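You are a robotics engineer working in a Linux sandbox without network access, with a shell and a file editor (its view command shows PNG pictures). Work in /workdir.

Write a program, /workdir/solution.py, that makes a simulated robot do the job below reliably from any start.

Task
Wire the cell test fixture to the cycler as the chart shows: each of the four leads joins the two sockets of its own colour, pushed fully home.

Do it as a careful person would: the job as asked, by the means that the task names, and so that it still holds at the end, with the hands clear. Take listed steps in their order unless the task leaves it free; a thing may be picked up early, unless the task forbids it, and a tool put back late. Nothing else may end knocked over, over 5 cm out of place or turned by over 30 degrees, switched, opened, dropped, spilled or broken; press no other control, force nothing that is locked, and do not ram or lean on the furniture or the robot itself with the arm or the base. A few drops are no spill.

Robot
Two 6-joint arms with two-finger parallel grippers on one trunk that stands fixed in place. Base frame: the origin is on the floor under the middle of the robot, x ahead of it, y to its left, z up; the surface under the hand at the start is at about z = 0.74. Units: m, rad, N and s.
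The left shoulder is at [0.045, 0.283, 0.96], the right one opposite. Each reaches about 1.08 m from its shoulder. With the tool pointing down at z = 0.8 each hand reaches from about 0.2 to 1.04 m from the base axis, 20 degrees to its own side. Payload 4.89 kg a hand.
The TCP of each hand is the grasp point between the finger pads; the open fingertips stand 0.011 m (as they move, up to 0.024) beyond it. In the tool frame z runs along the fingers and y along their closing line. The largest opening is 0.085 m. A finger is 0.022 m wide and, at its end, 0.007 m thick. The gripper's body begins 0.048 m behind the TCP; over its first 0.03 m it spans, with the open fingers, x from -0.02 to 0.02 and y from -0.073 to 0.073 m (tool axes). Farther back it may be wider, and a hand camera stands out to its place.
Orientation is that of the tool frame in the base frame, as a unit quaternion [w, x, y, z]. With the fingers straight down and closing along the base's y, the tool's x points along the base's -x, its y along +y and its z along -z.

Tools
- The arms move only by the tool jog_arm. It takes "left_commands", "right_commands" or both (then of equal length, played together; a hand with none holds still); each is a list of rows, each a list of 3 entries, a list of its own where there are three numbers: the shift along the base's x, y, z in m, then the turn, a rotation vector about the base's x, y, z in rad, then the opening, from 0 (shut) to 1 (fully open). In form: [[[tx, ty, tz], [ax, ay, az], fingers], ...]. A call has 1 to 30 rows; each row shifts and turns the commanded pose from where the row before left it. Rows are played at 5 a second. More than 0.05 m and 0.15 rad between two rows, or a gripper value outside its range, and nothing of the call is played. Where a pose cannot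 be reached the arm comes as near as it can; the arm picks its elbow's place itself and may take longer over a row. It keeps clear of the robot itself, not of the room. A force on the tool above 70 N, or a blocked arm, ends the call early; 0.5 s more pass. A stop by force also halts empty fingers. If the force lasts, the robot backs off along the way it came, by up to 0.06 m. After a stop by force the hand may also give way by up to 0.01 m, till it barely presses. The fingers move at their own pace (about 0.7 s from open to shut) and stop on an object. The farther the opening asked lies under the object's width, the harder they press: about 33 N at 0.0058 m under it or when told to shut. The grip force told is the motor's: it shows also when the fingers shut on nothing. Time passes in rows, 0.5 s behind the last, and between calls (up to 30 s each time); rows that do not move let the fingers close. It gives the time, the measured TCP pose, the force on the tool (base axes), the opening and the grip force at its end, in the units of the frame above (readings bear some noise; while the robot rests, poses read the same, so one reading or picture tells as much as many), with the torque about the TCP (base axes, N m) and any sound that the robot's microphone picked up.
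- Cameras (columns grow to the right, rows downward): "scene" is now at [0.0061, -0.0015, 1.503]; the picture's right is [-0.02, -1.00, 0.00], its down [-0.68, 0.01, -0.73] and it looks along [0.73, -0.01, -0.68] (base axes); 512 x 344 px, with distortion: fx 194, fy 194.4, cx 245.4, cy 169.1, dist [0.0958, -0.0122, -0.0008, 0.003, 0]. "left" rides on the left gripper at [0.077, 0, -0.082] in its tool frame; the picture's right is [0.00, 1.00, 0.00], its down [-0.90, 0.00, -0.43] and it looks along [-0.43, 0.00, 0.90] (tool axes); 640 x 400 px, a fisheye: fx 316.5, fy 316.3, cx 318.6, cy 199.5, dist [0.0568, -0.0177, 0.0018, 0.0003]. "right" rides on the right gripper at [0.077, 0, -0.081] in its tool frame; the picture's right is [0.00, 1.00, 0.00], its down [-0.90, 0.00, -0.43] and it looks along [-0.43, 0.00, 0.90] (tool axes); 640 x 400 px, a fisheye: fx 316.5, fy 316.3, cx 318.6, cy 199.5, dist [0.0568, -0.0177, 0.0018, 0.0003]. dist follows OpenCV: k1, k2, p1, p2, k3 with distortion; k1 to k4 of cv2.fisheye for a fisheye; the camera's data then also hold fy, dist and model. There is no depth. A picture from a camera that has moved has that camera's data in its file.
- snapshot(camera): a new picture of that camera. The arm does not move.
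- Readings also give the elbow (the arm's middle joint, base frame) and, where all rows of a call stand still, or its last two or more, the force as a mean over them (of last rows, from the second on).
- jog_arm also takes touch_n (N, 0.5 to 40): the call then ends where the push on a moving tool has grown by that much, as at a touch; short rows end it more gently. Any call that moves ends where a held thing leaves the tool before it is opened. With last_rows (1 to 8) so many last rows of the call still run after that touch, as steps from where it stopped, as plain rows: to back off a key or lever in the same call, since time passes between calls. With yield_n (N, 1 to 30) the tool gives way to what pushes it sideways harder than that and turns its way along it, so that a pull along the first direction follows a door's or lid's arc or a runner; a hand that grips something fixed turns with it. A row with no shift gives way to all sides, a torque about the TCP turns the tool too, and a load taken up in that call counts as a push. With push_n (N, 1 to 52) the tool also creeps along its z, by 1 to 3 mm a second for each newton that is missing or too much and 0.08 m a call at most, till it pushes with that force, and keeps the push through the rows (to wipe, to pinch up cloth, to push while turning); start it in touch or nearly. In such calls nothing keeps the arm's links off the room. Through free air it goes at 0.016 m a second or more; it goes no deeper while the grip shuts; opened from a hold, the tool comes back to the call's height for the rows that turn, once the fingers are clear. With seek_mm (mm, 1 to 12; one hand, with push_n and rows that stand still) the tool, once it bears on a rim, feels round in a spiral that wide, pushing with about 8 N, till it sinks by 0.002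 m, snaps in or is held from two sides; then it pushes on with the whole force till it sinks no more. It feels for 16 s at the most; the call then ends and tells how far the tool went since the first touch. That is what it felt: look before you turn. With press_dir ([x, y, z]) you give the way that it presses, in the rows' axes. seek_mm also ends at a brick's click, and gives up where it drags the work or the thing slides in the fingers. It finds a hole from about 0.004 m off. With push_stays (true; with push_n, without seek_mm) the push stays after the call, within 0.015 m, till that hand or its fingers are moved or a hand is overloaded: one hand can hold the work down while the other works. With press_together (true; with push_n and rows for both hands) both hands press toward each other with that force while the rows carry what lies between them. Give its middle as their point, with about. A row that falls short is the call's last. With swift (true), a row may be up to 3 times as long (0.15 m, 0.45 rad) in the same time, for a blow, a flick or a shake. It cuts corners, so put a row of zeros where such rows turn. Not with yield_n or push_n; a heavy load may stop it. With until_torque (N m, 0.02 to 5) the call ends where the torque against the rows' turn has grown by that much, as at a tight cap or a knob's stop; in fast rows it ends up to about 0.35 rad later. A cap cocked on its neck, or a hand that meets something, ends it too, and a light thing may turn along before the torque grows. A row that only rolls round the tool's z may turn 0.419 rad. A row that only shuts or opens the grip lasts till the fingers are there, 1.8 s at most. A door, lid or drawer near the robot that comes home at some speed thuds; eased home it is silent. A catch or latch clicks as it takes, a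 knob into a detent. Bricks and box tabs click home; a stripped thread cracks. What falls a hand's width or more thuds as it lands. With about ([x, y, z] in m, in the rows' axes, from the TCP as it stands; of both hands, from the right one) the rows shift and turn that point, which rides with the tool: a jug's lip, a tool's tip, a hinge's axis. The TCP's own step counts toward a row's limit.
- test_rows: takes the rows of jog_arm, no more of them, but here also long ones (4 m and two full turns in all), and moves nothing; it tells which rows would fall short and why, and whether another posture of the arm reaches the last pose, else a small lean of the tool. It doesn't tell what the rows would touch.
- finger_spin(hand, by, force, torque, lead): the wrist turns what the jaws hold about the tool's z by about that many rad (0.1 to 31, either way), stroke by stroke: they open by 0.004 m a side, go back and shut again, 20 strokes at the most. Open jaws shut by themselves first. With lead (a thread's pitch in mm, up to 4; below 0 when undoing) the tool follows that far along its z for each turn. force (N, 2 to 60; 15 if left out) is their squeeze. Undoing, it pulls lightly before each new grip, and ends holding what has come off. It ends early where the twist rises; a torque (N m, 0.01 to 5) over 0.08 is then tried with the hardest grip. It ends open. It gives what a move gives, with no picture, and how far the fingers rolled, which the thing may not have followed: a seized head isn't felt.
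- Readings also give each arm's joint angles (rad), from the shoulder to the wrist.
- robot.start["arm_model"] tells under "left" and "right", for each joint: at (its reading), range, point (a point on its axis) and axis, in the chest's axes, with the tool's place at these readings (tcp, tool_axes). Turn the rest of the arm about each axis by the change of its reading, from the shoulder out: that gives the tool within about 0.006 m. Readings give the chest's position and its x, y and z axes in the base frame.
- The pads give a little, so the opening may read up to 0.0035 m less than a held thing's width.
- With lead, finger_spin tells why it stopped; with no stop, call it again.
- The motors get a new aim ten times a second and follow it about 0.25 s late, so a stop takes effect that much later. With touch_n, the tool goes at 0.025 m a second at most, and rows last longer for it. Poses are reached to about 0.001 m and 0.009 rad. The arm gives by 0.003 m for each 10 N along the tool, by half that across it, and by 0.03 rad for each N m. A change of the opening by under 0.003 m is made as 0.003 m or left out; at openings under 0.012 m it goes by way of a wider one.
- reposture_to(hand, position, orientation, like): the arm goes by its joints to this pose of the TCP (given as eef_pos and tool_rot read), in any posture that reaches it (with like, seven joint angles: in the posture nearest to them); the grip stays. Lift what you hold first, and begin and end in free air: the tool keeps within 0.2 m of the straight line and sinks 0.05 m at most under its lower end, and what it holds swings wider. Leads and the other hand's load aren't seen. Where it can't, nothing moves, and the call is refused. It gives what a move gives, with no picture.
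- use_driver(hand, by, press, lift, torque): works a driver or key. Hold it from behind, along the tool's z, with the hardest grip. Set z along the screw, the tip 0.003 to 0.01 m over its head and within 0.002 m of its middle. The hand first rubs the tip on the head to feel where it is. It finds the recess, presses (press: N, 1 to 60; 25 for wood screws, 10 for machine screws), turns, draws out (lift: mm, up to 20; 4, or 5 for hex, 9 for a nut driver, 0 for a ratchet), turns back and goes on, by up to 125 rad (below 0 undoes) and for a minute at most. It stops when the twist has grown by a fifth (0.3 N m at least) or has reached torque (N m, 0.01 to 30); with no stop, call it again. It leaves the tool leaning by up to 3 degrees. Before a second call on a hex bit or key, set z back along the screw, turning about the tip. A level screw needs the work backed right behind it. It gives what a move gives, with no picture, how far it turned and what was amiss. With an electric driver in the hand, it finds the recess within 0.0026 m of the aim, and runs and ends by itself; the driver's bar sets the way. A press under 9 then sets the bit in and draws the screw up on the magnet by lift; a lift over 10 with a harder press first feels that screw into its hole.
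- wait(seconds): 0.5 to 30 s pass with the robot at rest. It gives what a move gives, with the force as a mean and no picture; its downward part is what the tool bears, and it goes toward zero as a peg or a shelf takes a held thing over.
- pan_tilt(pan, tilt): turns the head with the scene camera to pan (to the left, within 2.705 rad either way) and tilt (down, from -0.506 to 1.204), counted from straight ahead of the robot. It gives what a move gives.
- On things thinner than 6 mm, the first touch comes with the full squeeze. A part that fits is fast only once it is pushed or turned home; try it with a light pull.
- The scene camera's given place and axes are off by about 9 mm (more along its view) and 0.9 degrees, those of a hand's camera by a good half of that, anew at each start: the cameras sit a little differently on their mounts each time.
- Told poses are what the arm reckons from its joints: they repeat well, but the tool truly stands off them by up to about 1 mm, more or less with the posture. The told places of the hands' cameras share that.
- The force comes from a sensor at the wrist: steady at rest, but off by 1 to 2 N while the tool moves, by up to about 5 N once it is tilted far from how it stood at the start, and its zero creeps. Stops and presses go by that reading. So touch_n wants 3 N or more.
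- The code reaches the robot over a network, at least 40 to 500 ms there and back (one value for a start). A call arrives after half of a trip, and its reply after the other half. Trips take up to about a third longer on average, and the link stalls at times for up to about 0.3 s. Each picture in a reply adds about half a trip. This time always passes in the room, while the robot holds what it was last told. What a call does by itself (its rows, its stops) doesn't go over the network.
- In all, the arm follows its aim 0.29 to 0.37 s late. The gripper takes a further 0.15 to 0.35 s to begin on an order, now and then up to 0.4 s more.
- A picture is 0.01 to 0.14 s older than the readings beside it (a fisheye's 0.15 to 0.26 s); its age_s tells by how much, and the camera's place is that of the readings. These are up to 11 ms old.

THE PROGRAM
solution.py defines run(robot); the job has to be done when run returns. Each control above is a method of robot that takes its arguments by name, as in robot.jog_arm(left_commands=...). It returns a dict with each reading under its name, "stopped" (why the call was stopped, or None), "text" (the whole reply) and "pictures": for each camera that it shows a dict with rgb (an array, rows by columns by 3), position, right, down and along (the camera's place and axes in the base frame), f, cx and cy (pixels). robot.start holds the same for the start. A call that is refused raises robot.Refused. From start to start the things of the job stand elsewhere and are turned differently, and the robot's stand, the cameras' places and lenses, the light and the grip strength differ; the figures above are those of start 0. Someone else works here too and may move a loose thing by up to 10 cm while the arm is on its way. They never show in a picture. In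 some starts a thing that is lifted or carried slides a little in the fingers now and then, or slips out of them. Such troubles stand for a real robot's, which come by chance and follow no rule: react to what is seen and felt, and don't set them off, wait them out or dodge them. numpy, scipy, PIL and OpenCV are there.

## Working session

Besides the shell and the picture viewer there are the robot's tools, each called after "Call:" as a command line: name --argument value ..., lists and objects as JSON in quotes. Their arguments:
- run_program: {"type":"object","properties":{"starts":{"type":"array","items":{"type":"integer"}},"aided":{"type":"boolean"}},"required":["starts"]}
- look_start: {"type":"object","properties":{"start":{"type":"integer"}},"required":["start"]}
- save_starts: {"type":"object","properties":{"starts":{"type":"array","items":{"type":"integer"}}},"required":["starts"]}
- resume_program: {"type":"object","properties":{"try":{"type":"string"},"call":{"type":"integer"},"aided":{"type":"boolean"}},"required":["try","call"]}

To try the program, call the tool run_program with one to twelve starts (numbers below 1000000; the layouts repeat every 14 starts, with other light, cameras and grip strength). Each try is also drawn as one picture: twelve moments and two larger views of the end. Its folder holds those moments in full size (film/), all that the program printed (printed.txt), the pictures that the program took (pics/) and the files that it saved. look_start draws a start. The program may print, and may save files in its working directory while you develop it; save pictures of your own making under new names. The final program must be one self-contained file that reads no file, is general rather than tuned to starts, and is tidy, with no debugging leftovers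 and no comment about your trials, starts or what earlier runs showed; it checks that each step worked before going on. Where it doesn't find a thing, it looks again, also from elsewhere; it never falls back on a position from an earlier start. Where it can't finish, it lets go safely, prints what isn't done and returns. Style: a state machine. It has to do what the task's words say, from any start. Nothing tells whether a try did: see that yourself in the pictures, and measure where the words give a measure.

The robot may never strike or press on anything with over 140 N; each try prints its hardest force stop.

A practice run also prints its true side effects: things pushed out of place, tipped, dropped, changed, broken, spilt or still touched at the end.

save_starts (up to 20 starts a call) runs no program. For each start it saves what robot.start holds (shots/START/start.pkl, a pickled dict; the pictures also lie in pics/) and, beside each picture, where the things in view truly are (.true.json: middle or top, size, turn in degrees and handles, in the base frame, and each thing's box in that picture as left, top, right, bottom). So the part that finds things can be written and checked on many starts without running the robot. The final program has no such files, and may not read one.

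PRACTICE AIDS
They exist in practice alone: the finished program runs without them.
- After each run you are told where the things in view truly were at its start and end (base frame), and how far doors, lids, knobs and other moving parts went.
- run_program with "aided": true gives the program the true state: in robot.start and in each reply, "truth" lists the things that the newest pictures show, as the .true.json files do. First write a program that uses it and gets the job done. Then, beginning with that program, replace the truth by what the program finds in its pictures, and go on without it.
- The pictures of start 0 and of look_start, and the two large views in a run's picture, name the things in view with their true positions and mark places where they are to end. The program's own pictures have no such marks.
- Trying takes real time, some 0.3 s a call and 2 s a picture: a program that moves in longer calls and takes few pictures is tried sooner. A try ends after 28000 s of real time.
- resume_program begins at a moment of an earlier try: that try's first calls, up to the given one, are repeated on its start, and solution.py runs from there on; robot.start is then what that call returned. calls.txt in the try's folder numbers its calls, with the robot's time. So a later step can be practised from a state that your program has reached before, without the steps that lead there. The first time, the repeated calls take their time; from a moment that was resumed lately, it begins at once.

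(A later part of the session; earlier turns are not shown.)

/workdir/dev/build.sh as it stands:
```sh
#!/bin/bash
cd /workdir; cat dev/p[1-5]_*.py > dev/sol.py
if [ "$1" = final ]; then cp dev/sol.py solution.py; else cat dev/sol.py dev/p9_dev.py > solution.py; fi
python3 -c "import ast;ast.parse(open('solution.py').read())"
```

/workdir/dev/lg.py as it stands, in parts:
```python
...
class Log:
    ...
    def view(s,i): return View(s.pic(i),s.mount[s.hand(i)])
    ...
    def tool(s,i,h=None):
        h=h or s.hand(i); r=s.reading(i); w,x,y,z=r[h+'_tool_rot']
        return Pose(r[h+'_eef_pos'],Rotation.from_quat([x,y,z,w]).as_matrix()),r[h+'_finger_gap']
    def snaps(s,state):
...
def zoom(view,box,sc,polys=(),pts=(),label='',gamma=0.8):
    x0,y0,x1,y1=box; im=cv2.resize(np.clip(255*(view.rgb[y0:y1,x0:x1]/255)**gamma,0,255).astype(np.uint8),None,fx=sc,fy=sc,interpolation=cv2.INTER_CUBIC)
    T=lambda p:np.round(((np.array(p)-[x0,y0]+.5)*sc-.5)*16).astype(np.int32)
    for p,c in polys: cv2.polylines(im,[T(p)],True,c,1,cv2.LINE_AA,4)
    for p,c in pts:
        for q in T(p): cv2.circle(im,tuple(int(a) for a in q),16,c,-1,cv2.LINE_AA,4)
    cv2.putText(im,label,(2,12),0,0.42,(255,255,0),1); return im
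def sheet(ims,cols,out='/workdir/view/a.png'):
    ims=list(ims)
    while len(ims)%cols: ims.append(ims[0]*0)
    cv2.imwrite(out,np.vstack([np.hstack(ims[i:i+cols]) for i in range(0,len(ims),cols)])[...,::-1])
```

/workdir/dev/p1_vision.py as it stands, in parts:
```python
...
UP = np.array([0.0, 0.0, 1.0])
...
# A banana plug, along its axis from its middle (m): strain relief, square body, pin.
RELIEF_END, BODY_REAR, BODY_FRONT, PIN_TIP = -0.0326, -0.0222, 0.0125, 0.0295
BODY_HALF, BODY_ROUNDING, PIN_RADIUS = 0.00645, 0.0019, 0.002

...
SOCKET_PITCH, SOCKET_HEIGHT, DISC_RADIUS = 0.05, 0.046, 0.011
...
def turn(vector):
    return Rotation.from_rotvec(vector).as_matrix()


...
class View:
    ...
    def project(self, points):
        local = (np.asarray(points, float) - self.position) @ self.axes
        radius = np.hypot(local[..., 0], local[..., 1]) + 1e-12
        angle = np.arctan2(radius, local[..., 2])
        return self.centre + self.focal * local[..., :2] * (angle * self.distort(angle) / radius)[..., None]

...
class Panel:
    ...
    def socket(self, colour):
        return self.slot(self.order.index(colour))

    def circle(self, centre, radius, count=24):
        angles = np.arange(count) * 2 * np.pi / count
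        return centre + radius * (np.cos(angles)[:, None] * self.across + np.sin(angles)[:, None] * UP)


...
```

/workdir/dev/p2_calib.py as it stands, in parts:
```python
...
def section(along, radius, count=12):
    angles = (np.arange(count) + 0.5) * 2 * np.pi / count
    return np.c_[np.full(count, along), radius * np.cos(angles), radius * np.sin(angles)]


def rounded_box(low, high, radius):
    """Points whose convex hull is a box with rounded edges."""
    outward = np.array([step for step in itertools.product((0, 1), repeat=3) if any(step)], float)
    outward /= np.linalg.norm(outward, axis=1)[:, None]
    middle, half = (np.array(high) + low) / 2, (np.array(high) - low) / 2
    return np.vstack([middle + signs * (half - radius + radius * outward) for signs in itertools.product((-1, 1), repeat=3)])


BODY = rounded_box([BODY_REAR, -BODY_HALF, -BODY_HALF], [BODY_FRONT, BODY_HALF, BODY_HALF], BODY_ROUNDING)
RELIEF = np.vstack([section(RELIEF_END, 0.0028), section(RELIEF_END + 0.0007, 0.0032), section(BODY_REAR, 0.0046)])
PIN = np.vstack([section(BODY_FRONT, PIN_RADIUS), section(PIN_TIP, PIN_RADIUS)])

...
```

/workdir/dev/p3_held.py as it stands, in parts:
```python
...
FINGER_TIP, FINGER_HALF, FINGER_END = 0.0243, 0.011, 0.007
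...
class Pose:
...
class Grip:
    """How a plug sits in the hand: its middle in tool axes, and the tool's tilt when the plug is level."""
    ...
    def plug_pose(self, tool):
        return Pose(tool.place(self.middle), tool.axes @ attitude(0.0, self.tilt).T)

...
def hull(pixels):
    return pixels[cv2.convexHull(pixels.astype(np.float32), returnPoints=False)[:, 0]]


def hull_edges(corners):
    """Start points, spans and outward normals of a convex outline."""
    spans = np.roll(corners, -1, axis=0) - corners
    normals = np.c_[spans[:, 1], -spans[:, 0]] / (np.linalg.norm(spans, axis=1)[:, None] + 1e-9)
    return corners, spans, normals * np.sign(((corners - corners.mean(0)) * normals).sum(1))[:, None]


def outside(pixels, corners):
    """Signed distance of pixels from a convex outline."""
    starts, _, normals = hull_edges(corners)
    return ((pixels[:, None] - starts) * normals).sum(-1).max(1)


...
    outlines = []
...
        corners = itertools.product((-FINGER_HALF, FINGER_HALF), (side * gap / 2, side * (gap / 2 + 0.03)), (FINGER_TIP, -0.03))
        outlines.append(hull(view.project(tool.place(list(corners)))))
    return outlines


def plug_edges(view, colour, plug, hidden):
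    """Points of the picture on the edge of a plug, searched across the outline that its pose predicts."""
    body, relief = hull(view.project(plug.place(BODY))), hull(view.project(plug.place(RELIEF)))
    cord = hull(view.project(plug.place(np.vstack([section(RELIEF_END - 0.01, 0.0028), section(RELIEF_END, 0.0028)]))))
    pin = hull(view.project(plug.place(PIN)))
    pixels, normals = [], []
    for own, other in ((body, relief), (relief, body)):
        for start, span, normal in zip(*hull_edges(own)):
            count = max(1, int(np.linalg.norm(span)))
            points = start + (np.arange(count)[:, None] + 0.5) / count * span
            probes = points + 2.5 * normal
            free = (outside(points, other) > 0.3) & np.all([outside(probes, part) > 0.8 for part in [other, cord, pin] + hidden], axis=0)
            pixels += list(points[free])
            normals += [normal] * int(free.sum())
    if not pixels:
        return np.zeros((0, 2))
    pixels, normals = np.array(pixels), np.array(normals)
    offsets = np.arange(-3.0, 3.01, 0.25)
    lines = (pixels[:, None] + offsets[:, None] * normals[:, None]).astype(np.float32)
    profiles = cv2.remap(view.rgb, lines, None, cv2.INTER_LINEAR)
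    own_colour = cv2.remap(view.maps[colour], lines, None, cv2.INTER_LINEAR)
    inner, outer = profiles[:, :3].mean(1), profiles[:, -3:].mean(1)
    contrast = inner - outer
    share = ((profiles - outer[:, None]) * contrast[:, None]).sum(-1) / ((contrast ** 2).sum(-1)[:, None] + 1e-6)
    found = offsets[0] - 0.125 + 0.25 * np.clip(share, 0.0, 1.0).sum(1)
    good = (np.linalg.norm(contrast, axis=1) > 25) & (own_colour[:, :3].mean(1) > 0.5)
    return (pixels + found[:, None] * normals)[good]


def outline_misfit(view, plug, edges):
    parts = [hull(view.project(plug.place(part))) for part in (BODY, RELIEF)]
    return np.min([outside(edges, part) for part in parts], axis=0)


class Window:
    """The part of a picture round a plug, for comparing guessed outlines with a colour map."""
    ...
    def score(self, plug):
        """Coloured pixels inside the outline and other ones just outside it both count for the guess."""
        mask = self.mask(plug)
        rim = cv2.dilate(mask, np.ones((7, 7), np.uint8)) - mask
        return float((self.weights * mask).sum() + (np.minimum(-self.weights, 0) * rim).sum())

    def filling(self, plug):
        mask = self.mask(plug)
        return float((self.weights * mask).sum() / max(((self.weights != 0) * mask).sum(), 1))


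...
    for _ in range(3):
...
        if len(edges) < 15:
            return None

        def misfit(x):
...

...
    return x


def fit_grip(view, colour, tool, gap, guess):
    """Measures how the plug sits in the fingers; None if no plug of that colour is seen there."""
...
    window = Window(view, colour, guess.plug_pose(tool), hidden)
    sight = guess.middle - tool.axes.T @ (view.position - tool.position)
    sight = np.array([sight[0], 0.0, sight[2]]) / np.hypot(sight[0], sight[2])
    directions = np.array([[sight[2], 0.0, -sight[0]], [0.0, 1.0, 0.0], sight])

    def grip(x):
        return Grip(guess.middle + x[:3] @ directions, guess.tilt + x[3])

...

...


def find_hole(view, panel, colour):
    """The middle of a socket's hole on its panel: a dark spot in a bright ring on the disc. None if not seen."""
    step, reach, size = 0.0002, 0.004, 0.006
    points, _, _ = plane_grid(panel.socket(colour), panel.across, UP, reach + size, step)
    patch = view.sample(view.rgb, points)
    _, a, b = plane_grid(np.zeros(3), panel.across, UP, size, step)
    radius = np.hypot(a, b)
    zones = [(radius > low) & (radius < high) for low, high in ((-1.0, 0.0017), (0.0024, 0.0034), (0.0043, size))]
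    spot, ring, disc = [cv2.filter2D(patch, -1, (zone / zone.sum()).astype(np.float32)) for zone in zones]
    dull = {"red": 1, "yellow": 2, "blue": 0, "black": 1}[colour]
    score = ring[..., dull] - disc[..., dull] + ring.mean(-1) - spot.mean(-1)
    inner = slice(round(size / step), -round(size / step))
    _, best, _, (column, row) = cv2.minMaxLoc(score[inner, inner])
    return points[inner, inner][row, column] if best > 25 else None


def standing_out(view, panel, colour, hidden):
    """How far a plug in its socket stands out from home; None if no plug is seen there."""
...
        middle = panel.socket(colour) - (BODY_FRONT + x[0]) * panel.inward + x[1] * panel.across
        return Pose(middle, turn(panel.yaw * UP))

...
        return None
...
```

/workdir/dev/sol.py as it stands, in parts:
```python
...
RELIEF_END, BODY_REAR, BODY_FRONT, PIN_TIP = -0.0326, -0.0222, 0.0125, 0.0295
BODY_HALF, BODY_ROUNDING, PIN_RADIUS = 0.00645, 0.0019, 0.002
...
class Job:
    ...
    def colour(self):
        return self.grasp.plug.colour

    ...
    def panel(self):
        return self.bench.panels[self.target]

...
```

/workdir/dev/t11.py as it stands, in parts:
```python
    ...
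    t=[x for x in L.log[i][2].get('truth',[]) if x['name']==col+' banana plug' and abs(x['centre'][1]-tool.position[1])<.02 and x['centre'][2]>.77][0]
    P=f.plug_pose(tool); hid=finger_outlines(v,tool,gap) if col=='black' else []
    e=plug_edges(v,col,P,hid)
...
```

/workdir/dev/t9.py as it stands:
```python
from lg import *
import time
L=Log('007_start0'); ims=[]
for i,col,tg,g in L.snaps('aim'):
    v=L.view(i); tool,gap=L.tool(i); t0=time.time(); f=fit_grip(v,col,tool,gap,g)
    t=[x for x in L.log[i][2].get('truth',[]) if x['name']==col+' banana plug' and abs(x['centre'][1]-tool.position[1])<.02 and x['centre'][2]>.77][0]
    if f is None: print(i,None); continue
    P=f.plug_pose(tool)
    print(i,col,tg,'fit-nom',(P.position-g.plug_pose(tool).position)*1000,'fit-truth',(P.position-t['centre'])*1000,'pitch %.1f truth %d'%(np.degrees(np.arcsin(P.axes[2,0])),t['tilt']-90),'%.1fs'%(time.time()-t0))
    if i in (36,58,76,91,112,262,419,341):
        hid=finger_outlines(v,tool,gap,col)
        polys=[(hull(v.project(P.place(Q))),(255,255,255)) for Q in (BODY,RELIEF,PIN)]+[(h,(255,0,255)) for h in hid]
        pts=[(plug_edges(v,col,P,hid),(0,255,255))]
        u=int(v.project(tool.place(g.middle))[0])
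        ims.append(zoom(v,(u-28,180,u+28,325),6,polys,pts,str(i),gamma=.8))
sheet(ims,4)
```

View /workdir/view/a.png

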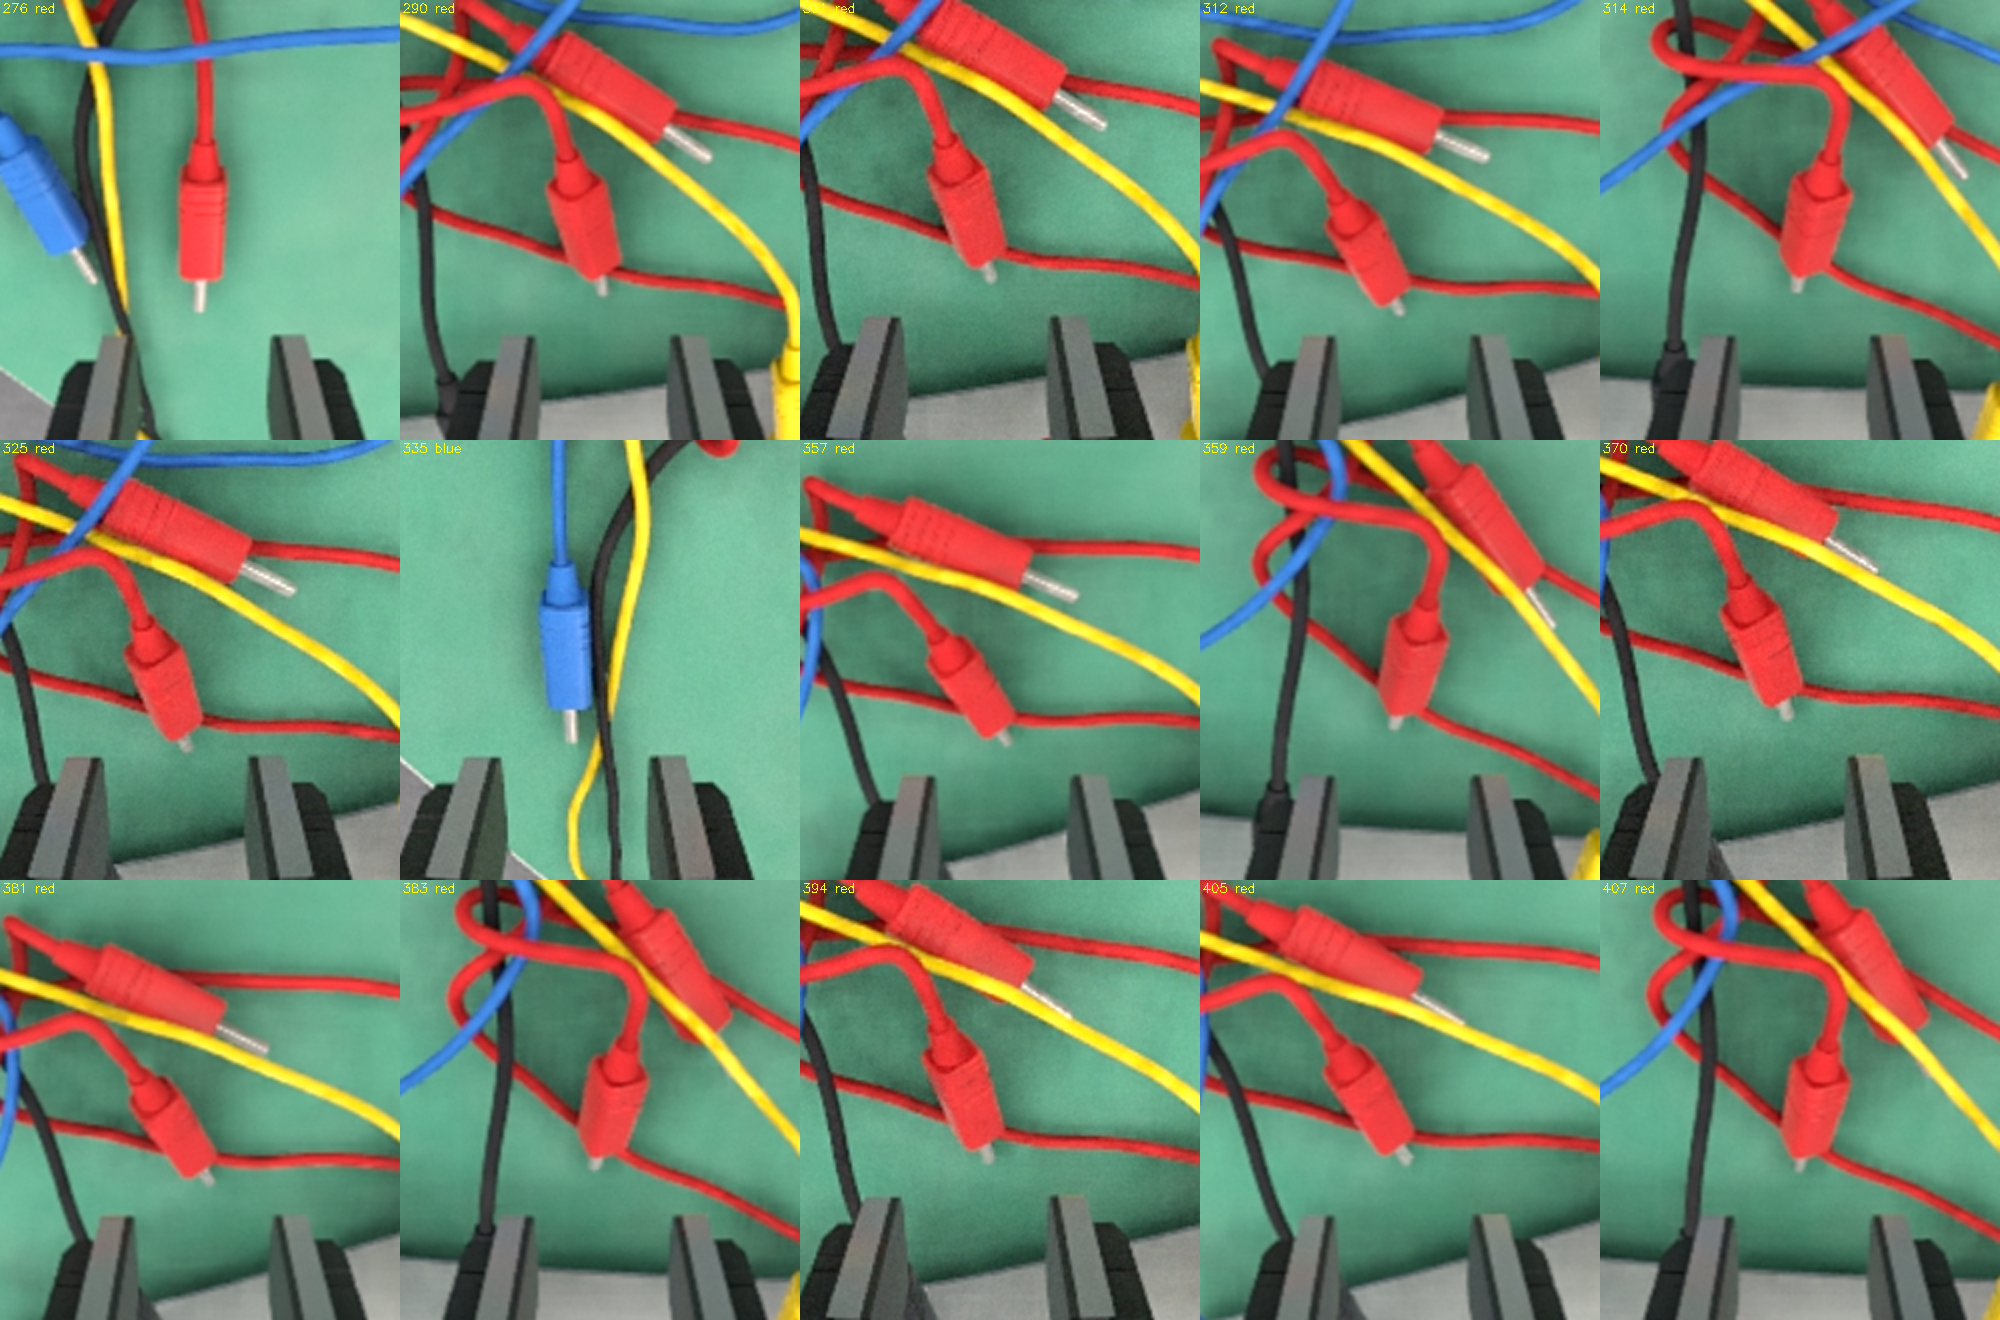

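```bash
cd /workdir
python3 - <<'E'
p='/workdir/dev/p1_vision.py'; s=open(p).read()
s=s.replace("= -0.0325, -0.0215, 0.0125, 0.0295","= -0.0326, -0.0222, 0.0125, 0.0295").replace("= 0.0065, 0.0016, 0.002","= 0.00645, 0.0019, 0.002")
open(p,'w').write(s)
p='/workdir/dev/p2_calib.py'; s=open(p).read()
s=s.replace("section(BODY_REAR, 0.0045)","section(BODY_REAR, 0.0046)")
open(p,'w').write(s)
p='/workdir/dev/p3_held.py'; s=open(p).read()
a=s.index("def fit_grip("); b=s.index("def find_hole(")
s=s[:a]+'''def fit_outline(view, colour, place, start, spread, hidden):
    """Tunes the parameters of a plug's pose to the edges seen, within their spread round zero; None if too few are seen."""
    x = np.array(start, float)
    for _ in range(3):
        edges = plug_edges(view, colour, place(x), hidden)
        if len(edges) < 15:
            return None

        def misfit(x):
            errors = outline_misfit(view, place(x), edges)
            return np.r_[errors / (1 + 4 * errors ** 2) ** 0.25 * np.sqrt(15 / len(edges)), x / spread]

        x = least_squares(misfit, x, x_scale=spread).x
    return x


def fit_grip(view, colour, tool, gap, guess):
    """Measures how the plug sits in the fingers; None if no plug of that colour is seen there."""
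    hidden = finger_outlines(view, tool, gap, colour)
    window = Window(view, colour, guess.plug_pose(tool), hidden)
    sight = guess.middle - tool.axes.T @ (view.position - tool.position)
    sight = np.array([sight[0], 0.0, sight[2]]) / np.hypot(sight[0], sight[2])
    directions = np.array([[sight[2], 0.0, -sight[0]], [0.0, 1.0, 0.0], sight])

    def grip(x):
        return Grip(guess.middle + x[:3] @ directions, guess.tilt + x[3])

    def place(x):
        return grip(x).plug_pose(tool)

    trials = np.array(list(itertools.product(np.arange(-0.012, 0.0121, 0.00075), [0.0], (-0.012, -0.006, 0.0, 0.006),
                                             np.radians(np.arange(-30, 31, 3)))))
    start = max(trials, key=lambda x: window.score(place(x)) - 200 * abs(x[3]) - 8000 * abs(x[2]))
    x = fit_outline(view, colour, place, start, np.array([0.01, 0.002, 0.006, 0.2]), hidden)
    if x is not None and abs(x[2]) < 0.004 and abs(x[3]) < 0.1:
        # Distance and pitch are hard to tell apart from behind, so small changes in them are not trusted.
        x = fit_outline(view, colour, place, x, np.array([0.01, 0.002, 0.0006, 0.02]), hidden)
    return grip(x) if x is not None and window.filling(place(x)) > 0.5 else None


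'''+s[b:]
a=s.index("def standing_out(")
s=s[:a]+'''def standing_out(view, panel, colour, hidden):
    """How far a plug in its socket stands out from home; None if no plug is seen there."""
    def place(x):
        middle = panel.socket(colour) - (BODY_FRONT + x[0]) * panel.inward + x[1] * panel.across
        return Pose(middle, turn(panel.yaw * UP))

    window = Window(view, colour, place([0.0, 0.0]), hidden)
    start = max(itertools.product(np.arange(-0.003, 0.018, 0.0005), np.arange(-0.002, 0.0021, 0.0005)),
                key=lambda x: window.score(place(x)))
    if window.filling(place(start)) < 0.5:
        return None
    disc = hull(view.project(panel.circle(panel.socket(colour), DISC_RADIUS)))
    x = fit_outline(view, colour, place, start, np.array([0.05, 0.005]), hidden + [disc])
    return start[0] if x is None else x[0]
'''
s=s.replace('''def finger_outlines(view, tool, gap):
    outlines = []
    for side in (-1, 1):
        corners = itertools.product((-FINGER_HALF, FINGER_HALF), (side * gap / 2, side * (gap / 2 + 0.03)), (FINGER_TIP, -0.03))
        outlines.append(hull(view.project(tool.place(list(corners)))))
    return outlines
''','''def finger_outlines(view, tool, gap, colour):
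    """The outlines of the fingers, where they could be mistaken for a plug of this colour."""
    outlines = []
    for side in (-1, 1) if colour == "black" else ():
        corners = itertools.product((-FINGER_HALF, FINGER_HALF), (side * gap / 2, side * (gap / 2 + 0.03)), (FINGER_TIP, -0.03))
        outlines.append(hull(view.project(tool.place(list(corners)))))
    return outlines
''')
open(p,'w').write(s)
E
dev/build.sh; cd dev; sed -i 's/finger_outlines(v,tool,gap)/finger_outlines(v,tool,gap,col)/' t9.py; python3 t9.py
cat > t12.py <<'E'
from lg import *
L=Log(sys.argv[1]); ims=[]
for i,col,tg,g in L.snaps('check'):
    v=L.view(i); tool,gap=L.tool(i); p=L.panels[tg]
    o=standing_out(v,p,col,finger_outlines(v,tool,gap,col))
    t=[(x['centre'],x['yaw'],x['tilt']) for x in L.log[i][2].get('truth',[]) if x['name']==col+' banana plug' and abs(x['centre'][1]-tool.position[1])<.02 and x['centre'][2]>.77]
    print(i,col,tg,o and round(o*1000,1),t)
    P=Pose(p.socket(col)-(BODY_FRONT+(o or 0))*p.inward,turn(p.yaw*UP)); u,w=v.project(P.position).astype(int)
    ims.append(zoom(v,(u-35,w-55,u+35,w+55),5,[(hull(v.project(P.place(Q))),(255,255,255)) for Q in(BODY,RELIEF)],label='%d %s'%(i,o and round(o*1000,1))))
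sheet(ims,4)
E
python3 t12.py 007_start0
```

```text
36 black right fit-nom [ 1.7 -0.2  2. ] fit-truth [ 0.6 -0.4  2.1] pitch 0.4 truth 3 0.4s
38 black right fit-nom [ 1.7 -0.2  1.9] fit-truth [1.4 0.3 0.9] pitch -0.0 truth 3 0.4s
58 black left fit-nom [ 0.8 -0.5  0.8] fit-truth [-0.8 -1.5 -0.2] pitch -0.2 truth 0 0.4s
76 red left fit-nom [-0.2 -0.1 -0.2] fit-truth [ 0.4 -0.8 -0.3] pitch -0.1 truth 0 0.5s
91 yellow right fit-nom [1.3 0.1 1.3] fit-truth [ 1.6 -0.   0.4] pitch -0.3 truth 0 0.5s
112 yellow left fit-nom [-0.7 -0.2 -0.8] fit-truth [ 0.4 -0.4 -1. ] pitch 0.5 truth 0 0.5s
126 yellow left fit-nom [-0.3 -0.4 -0.3] fit-truth [ 0.2 -1.2 -0.9] pitch 0.3 truth 0 0.5s
140 yellow left fit-nom [-0.5 -0.3 -0.5] fit-truth [ 0.5 -1.1 -0.7] pitch 0.3 truth 0 0.5s
154 yellow left fit-nom [-0.2 -0.5 -0.2] fit-truth [-0.  -0.8 -0.7] pitch 0.0 truth 0 0.5s
168 yellow left fit-nom [-0.2 -0.1 -0.2] fit-truth [-0.3 -0.9 -0.9] pitch 0.1 truth 0 0.5s
182 yellow left fit-nom [-0.2 -0.2 -0.2] fit-truth [ 0.5 -0.9 -0.6] pitch -0.0 truth 0 0.5s
196 yellow left fit-nom [-0.6 -0.3 -0.6] fit-truth [ 0.9 -0.8 -1.1] pitch 0.2 truth 0 0.5s
210 yellow left fit-nom [-0.  -0.2 -0.1] fit-truth [ 0.2 -1.2 -0.5] pitch 0.5 truth 0 0.5s
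212 yellow left fit-nom [ 0.1 -0.3  0.2] fit-truth [-0.5 -0.9 -0.6] pitch -0.3 truth 0 0.5s
226 yellow left fit-nom [-0.2 -0.6 -0.2] fit-truth [-0.4 -1.1 -0.7] pitch 0.1 truth 0 0.5s
228 yellow left fit-nom [-0.2 -0.4 -0.2] fit-truth [-0.4 -1.3 -0.9] pitch -1.0 truth -1 0.5s
242 yellow left fit-nom [ 0.2 -0.4  0.2] fit-truth [-0.3 -0.6  0.1] pitch 0.3 truth 0 0.5s
244 yellow left fit-nom [-0.  -0.1 -0.1] fit-truth [ 0.  -1.2 -0.6] pitch -1.2 truth -2 0.5s
262 blue left fit-nom [-0.2 -0.4 -0.3] fit-truth [-0.6 -0.5 -0.3] pitch 0.2 truth 0 0.5s
264 blue left fit-nom [0. 0. 0.] fit-truth [-0.2 -0.4 -1. ] pitch 0.4 truth 1 0.4s
282 red left fit-nom [ 0.9 -0.2 -0.3] fit-truth [ 0.4 -0.8 -1.4] pitch 6.1 truth 3 0.4s
341 blue right fit-nom [ 1.5 -0.2  1.6] fit-truth [1.7 0.5 0.3] pitch 0.3 truth 3 0.5s
343 blue right fit-nom [ 1.3 -0.   1.4] fit-truth [1.6 0.4 0.5] pitch -0.5 truth 2 0.5s
419 red right fit-nom [-0.5 -0.5  3.9] fit-truth [ 6.3  0.3 -3.4] pitch -13.2 truth -17 0.4s
421 red right fit-nom [-1.1 -0.4  9.2] fit-truth [6.9 0.  3.1] pitch 17.5 truth -8 0.5s
440 red left fit-nom [-0.  -0.4 -0.1] fit-truth [ 0.2 -0.8 -0.5] pitch -0.1 truth 0 0.5s
442 red left fit-nom [-0.1 -0.5 -0.2] fit-truth [-0.2 -0.8 -0.6] pitch -1.1 truth -1 0.5s
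46 black right -0.6 [([0.832, -0.23, 0.786], -90.0, 90)]
65 black left 10.3 [([0.822, 0.129, 0.785], -88.0, 92)]
100 yellow right 4.5 [([0.827, -0.13, 0.786], -91.0, 89)]
251 yellow left 4.7 [([0.827, 0.23, 0.786], -89.0, 90)]
271 blue left 5.2 [([0.826, 0.08, 0.786], -90.0, 89)]
351 blue right -1.1 [([0.832, -0.18, 0.786], -90.0, 89)]
428 red right 9.2 [([0.821, -0.079, 0.787], -92.0, 88)]
451 red left -0.7 [([0.832, 0.18, 0.786], -74.0, 90)]
```

View /workdir/view/a.png

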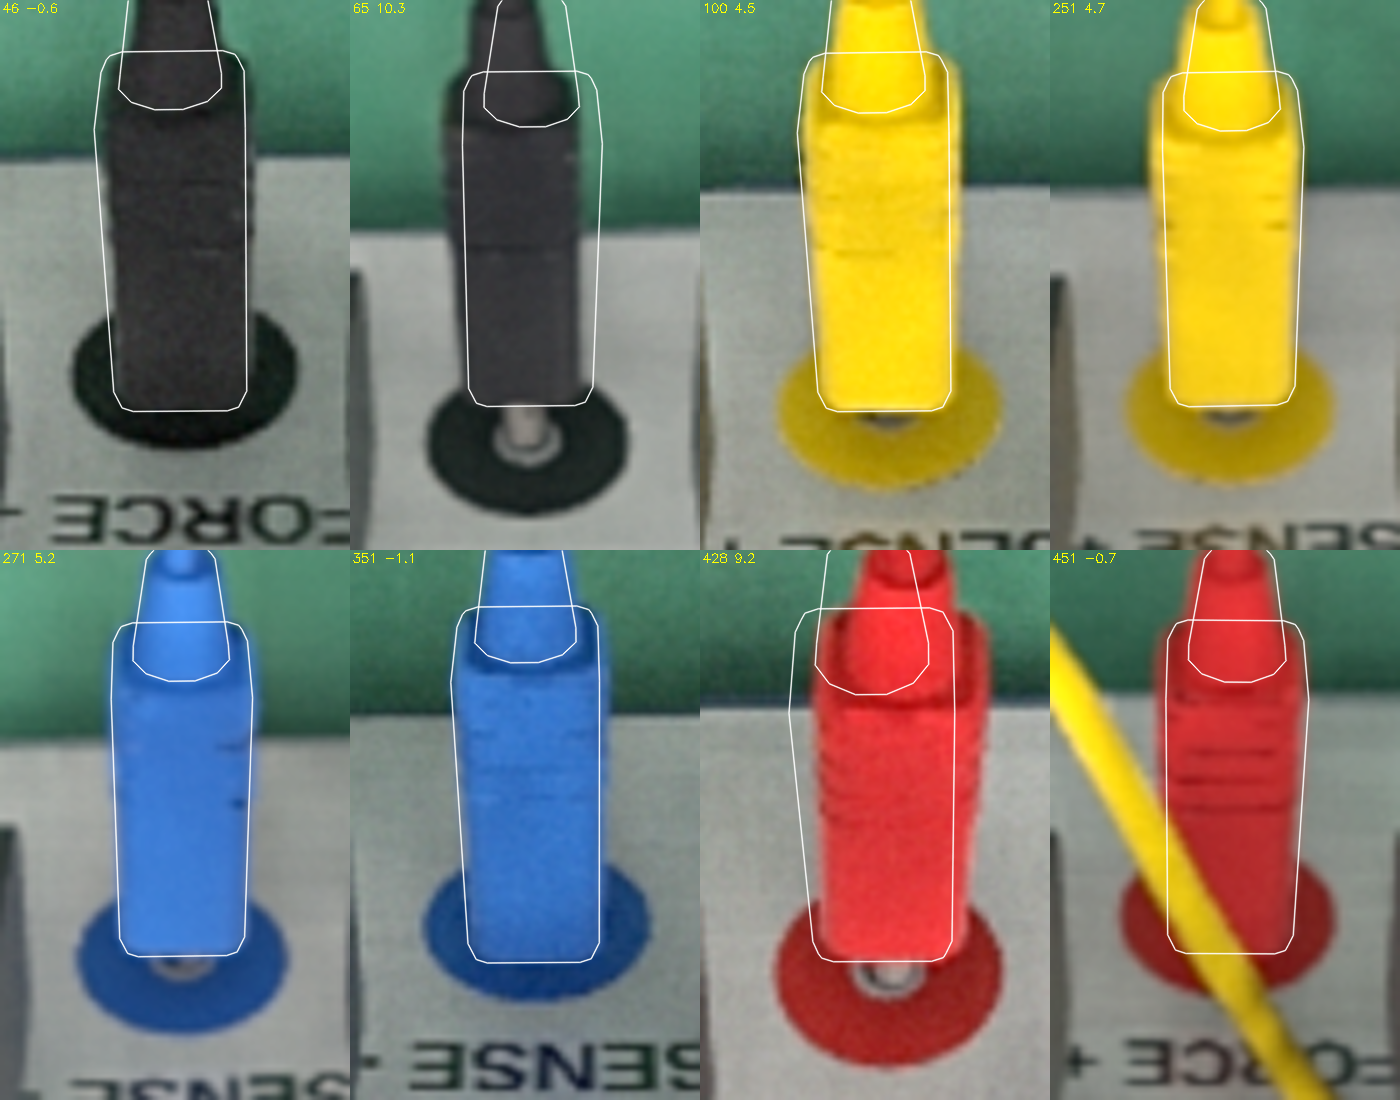

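```bash
cd /workdir/dev; python3 - <<'E'
from lg import *
L=Log('007_start0'); ims=[]
for i,col,tg,g in L.snaps('aim'):
    if i not in (419,421,282): continue
    v=L.view(i); tool,gap=L.tool(i); f=fit_grip(v,col,tool,gap,g)
    t=[x for x in L.log[i][2].get('truth',[]) if x['name']==col+' banana plug' and abs(x['centre'][1]-tool.position[1])<.02 and x['centre'][2]>.77][0]
    T=Pose(np.array(t['centre'])+([.0015,0,.0007] if tg=='right' else 0),turn([0,-np.radians(t['tilt']-90),0])); P=f.plug_pose(tool)
    w=Window(v,col,g.plug_pose(tool),[]); print(i,w.score(T),w.score(P))
    u=int(v.project(tool.place(g.middle))[0]); box=(u-35,170,u+35,325)
    for Q,c in((T,(255,255,255)),(P,(0,255,255))):
        ims.append(zoom(v,box,4,[(hull(v.project(Q.place(B))),c) for B in (BODY,RELIEF,PIN)],[(plug_edges(v,col,Q,[]),(255,255,0))],str(i)))
    ims.append(cv2.resize((v.maps[col][box[1]:box[3],box[0]:box[2]]*255).astype(np.uint8),None,fx=4,fy=4)[...,None].repeat(3,2))
ims=ims[3:]+ims[:3]
sheet(ims,6)
E
```

```text
282 2159.18310546875 2368.981689453125
419 2458.00830078125 2358.157470703125
421 2519.283447265625 2387.37939453125
```

View /workdir/view/a.png

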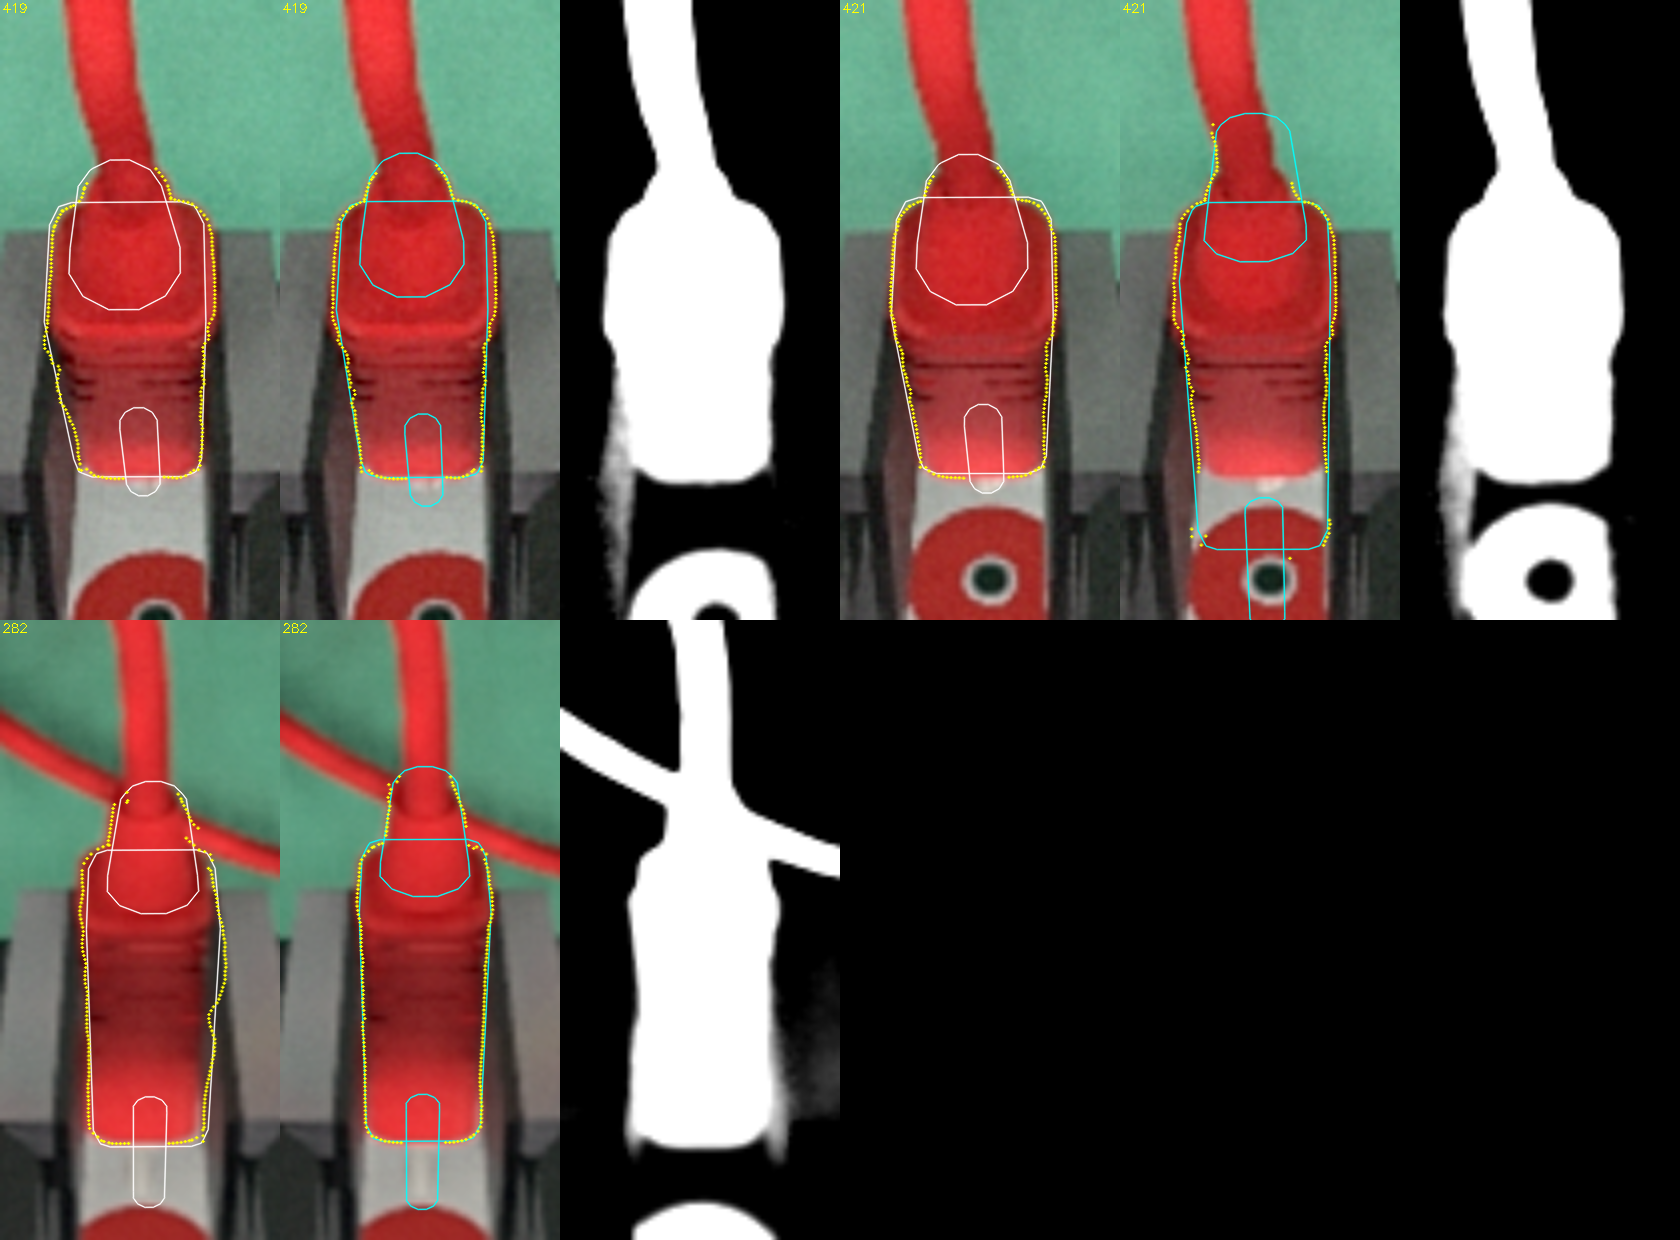

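```bash
cd /workdir; python3 - <<'E'
p='/workdir/dev/p2_calib.py'; s=open(p).read()
s=s.replace('''RELIEF = np.vstack''','''RIBBED_END = rounded_box([BODY_REAR, -0.0066, -0.0066], [-0.017, 0.0066, 0.0066], BODY_ROUNDING)
FRONT_END = rounded_box([0.004, -BODY_HALF, -BODY_HALF], [BODY_FRONT, BODY_HALF, BODY_HALF], BODY_ROUNDING)
RELIEF = np.vstack''')
open(p,'w').write(s)
p='/workdir/dev/p3_held.py'; s=open(p).read()
a=s.index("    body, relief = hull(view.project(plug.place(BODY)))"); b=s.index("    if not pixels:")
s=s[:a]+'''    body, relief, rear, front, cord, pin = [hull(view.project(plug.place(part))) for part in (BODY, RELIEF, RIBBED_END, FRONT_END, CORD, PIN)]
    pixels, normals = [], []
    for own, other in ((rear, relief), (front, relief), (relief, body)):
        for start, span, normal in zip(*hull_edges(own)):
            count = max(1, int(np.linalg.norm(span)))
            points = start + (np.arange(count)[:, None] + 0.5) / count * span
            probes = points + 2.5 * normal
            free = (outside(points, other) > 0.3) & (outside(points, body) > -0.4) \\
                & np.all([outside(probes, part) > 0.8 for part in [other, cord, pin] + hidden], axis=0)
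            pixels += list(points[free])
            normals += [normal] * int(free.sum())
'''+s[b:]
s=s.replace("for part in (BODY, RELIEF)]\n    return np.min","for part in (BODY, RIBBED_END, RELIEF)]\n    return np.min")
s=s.replace('''def fit_grip(view, colour, tool, gap, guess):
    """Measures how the plug sits in the fingers; None if no plug of that colour is seen there."""
    hidden = finger_outlines(view, tool, gap, colour)
''','''def fit_grip(view, colour, tool, guess, hidden):
    """Measures how the plug sits in the fingers; None if no plug of that colour is seen there."""
''')
s=s.replace('''    disc = hull(view.project(panel.circle(panel.socket(colour), DISC_RADIUS)))
    x = fit_outline(view, colour, place, start, np.array([0.05, 0.005]), hidden + [disc])''','''    x = fit_outline(view, colour, place, start, np.array([0.05, 0.005]), hidden)''')
a=s.index("def finger_outlines("); b=s.index("def plug_edges(")
s=s[:a]+'''def lookalikes(view, colour, panel, tool, gap):
    """The outlines of what could be mistaken for a plug before its socket: the socket's disc, and for black the fingers."""
    outlines = [hull(view.project(panel.circle(panel.socket(colour), DISC_RADIUS)))]
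    for side in (-1, 1) if colour == "black" else ():
        corners = itertools.product((-FINGER_HALF, FINGER_HALF), (side * gap / 2, side * (gap / 2 + 0.03)), (FINGER_TIP, -0.03))
        outlines.append(hull(view.project(tool.place(list(corners)))))
    return outlines


'''+s[b:]
s=s.replace("(-0.012, -0.006, 0.0, 0.006)","(-0.012, -0.006, 0.0, 0.006)")
open(p,'w').write(s)
p='/workdir/dev/p2_calib.py'; s=open(p).read()
s=s.replace('''PIN = np.vstack''','''CORD = np.vstack([section(RELIEF_END - 0.01, 0.0028), section(RELIEF_END, 0.0028)])
PIN = np.vstack''')
open(p,'w').write(s)
E
dev/build.sh; cd dev; cat > t9.py <<'E'
from lg import *
import sol
L=Log(sys.argv[1]); ims=[]; show=[int(a) for a in sys.argv[2:]]
fo=sol.fit_outline; rec=[]
def spy(*a): r=fo(*a); rec.append((a[3],r)); return r
sol.fit_outline=spy
for i,col,tg,g in L.snaps('aim'):
    v=L.view(i); tool,gap=L.tool(i); hid=lookalikes(v,col,L.panels[tg],tool,gap); rec.clear(); f=fit_grip(v,col,tool,g,hid)
    t=[x for x in L.log[i][2].get('truth',[]) if x['name']==col+' banana plug' and abs(x['centre'][1]-tool.position[1])<.02 and x['centre'][2]>.77]
    S=[1e3,1e3,1e3,57.3]; P=(f or g).plug_pose(tool)
    print(i,col,tg,'coarse',rec[0][0]*S,'free',rec[0][1] is not None and rec[0][1]*S,*(['None'] if f is None else ['fit-nom',(P.position-g.plug_pose(tool).position)*1000,'pitch %.1f'%np.degrees(np.arcsin(P.axes[2,0]))]),*(['fit-truth',(P.position-t[0]['centre'])*1000,t[0]['tilt']-90] if t else []))
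    if i in show:
        u=int(v.project(tool.place(g.middle))[0])
        ims.append(zoom(v,(u-35,170,u+35,335),4,[(hull(v.project(P.place(Q))),(255,255,255)) for Q in (BODY,RELIEF,PIN)],[(plug_edges(v,col,P,hid),(0,255,255))],str(i)))
if ims: sheet(ims,min(6,len(ims)))
E
python3 t9.py 007_start0;  sed -i 's/finger_outlines(v,tool,gap,col)/lookalikes(v,col,p,tool,gap)/' t12.py; python3 t12.py 007_start0
```

```text
36 black right coarse [-2.2  0.   0.  -3. ] free [-2.7 -0.3  1.  -1.4] fit-nom [ 1.8 -0.2  2. ] pitch 0.3 fit-truth [ 0.6 -0.4  2.1] 3
38 black right coarse [-2.2  0.   0.  -3. ] free [-2.6 -0.2  0.8 -1.7] fit-nom [ 1.7 -0.1  2. ] pitch -0.2 fit-truth [1.4 0.3 0.9] 3
58 black left coarse [-0.7  0.   0.   0. ] free [-1.1 -0.5  1.9 -0.1] fit-nom [ 0.8 -0.5  0.8] pitch -0.3 fit-truth [-0.8 -1.5 -0.2] 0
76 red left coarse [ 0.8  0.  -6.  -6. ] free [ 0.6 -0.1  0.3 -4.2] fit-nom [-0.1 -0.1 -0.2] pitch -0.3 fit-truth [ 0.5 -0.7 -0.3] 0
91 yellow right coarse [-2.2  0.  -6.   3. ] free [-1.9  0.   0.1  0.4] fit-nom [1.3 0.  1.4] pitch -0.3 fit-truth [ 1.6 -0.1  0.5] 0
112 yellow left coarse [  0.8   0.  -12.    3. ] free [ 0.9 -0.2 -2.5  0.4] fit-nom [-0.7 -0.2 -0.6] pitch 0.5 fit-truth [ 0.5 -0.3 -0.9] 0
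126 yellow left coarse [  0.   0. -12.   3.] free [ 0.4 -0.4 -2.2  0.9] fit-nom [-0.3 -0.4 -0.2] pitch 0.2 fit-truth [ 0.2 -1.2 -0.8] 0
140 yellow left coarse [  0.   0. -12.   3.] free [ 0.6 -0.4 -1.9  0.3] fit-nom [-0.5 -0.3 -0.4] pitch 0.3 fit-truth [ 0.5 -1.1 -0.6] 0
154 yellow left coarse [  0.   0. -12.   3.] free [ 0.2 -0.5 -1.4  0.2] fit-nom [-0.2 -0.5 -0.1] pitch 0.0 fit-truth [-0.  -0.8 -0.7] 0
168 yellow left coarse [  0.   0. -12.   3.] free [ 0.2 -0.1 -1.2 -0.1] fit-nom [-0.2 -0.1 -0.1] pitch 0.1 fit-truth [-0.3 -0.9 -0.8] 0
182 yellow left coarse [  0.   0. -12.   3.] free [ 0.2 -0.2 -0.9 -0.5] fit-nom [-0.2 -0.2 -0.1] pitch -0.0 fit-truth [ 0.6 -0.9 -0.5] 0
196 yellow left coarse [  0.8   0.  -12.    3. ] free [ 0.8 -0.3 -2.1  0.6] fit-nom [-0.6 -0.3 -0.5] pitch 0.2 fit-truth [ 0.9 -0.7 -1. ] 0
210 yellow left coarse [  0.   0. -12.   3.] free [ 0.  -0.2 -0.4 -0.5] fit-nom [-0.  -0.2  0. ] pitch 0.5 fit-truth [ 0.3 -1.2 -0.5] 0
212 yellow left coarse [  0.   0. -12.   0.] free [-0.2 -0.3 -1.  -0.4] fit-nom [ 0.1 -0.3  0.2] pitch -0.3 fit-truth [-0.5 -0.9 -0.5] 0
226 yellow left coarse [ 0.  0. -6. -3.] free [ 0.2 -0.7 -1.  -0.5] fit-nom [-0.2 -0.6 -0.1] pitch 0.1 fit-truth [-0.4 -1.1 -0.6] 0
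228 yellow left coarse [  0.   0. -12.   0.] free [ 0.3 -0.4 -1.2 -0.4] fit-nom [-0.2 -0.4 -0.2] pitch -1.0 fit-truth [-0.4 -1.3 -0.9] -1
242 yellow left coarse [-0.7  0.  -6.   0. ] free [-0.4 -0.4  0.1 -0.8] fit-nom [ 0.2 -0.4  0.3] pitch 0.3 fit-truth [-0.3 -0.6  0.2] 0
244 yellow left coarse [  0.   0. -12.   3.] free [-0.  -0.1 -0.3 -0.4] fit-nom [-0.  -0.1  0. ] pitch -1.3 fit-truth [ 0.1 -1.2 -0.5] -2
262 blue left coarse [ 0.8  0.   0.  -3. ] free [ 0.2 -0.3  0.2 -0.7] fit-nom [-0.2 -0.3 -0.2] pitch 0.1 fit-truth [-0.5 -0.5 -0.2] 0
264 blue left coarse [0. 0. 0. 0.] free [0. 0. 0. 0.] fit-nom [0. 0. 0.] pitch 0.4 fit-truth [-0.2 -0.4 -1. ] 1
282 red left coarse [ 0.  0. -6. -9.] free [-0.3 -0.2 -0.6 -5.8] fit-nom [-0.3 -0.2  0.6] pitch 5.9 fit-truth [-0.8 -0.8 -0.5] 3
341 blue right coarse [-2.2  0.   0.  -3. ] free [-2.3 -0.2  1.2 -3.1] fit-nom [ 1.6 -0.2  1.7] pitch 0.3 fit-truth [1.8 0.5 0.4] 3
343 blue right coarse [-2.2  0.   0.  -3. ] free [-2.1 -0.1  1.4 -3.3] fit-nom [ 1.5 -0.   1.5] pitch -0.5 fit-truth [1.7 0.4 0.7] 2
419 red right coarse [ -2.2   0.  -12.   18. ] free [-2.6 -0.4 -5.7 15.1] fit-nom [-2.4 -0.4  5.8] pitch -15.0 fit-truth [ 4.3  0.4 -1.6] -17
421 red right coarse [ -2.2   0.  -12.   18. ] free [-2.6 -0.5 -5.3 15.1] fit-nom [-3.  -0.5  5.1] pitch -6.0 fit-truth [ 5.  -0.1 -1. ] -8
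440 red left coarse [ 0.  0.  0. -3.] free [ 0.  -0.2  2.  -1.6] fit-nom [ 0.  -0.3 -0. ] pitch -0.1 fit-truth [ 0.2 -0.7 -0.4] 0
442 red left coarse [ 0.  0.  0. -6.] free [ 0.1 -0.4  0.7 -0.6] fit-nom [-0.1 -0.4 -0.1] pitch -1.1 fit-truth [-0.1 -0.7 -0.6] -1
46 black right -0.7 [([0.832, -0.23, 0.786], -90.0, 90)]
65 black left 10.0 [([0.822, 0.129, 0.785], -88.0, 92)]
100 yellow right 4.4 [([0.827, -0.13, 0.786], -91.0, 89)]
251 yellow left 4.7 [([0.827, 0.23, 0.786], -89.0, 90)]
271 blue left 5.1 [([0.826, 0.08, 0.786], -90.0, 89)]
351 blue right -1.2 [([0.832, -0.18, 0.786], -90.0, 89)]
428 red right 11.6 [([0.821, -0.079, 0.787], -92.0, 88)]
451 red left -0.8 [([0.832, 0.18, 0.786], -74.0, 90)]
```

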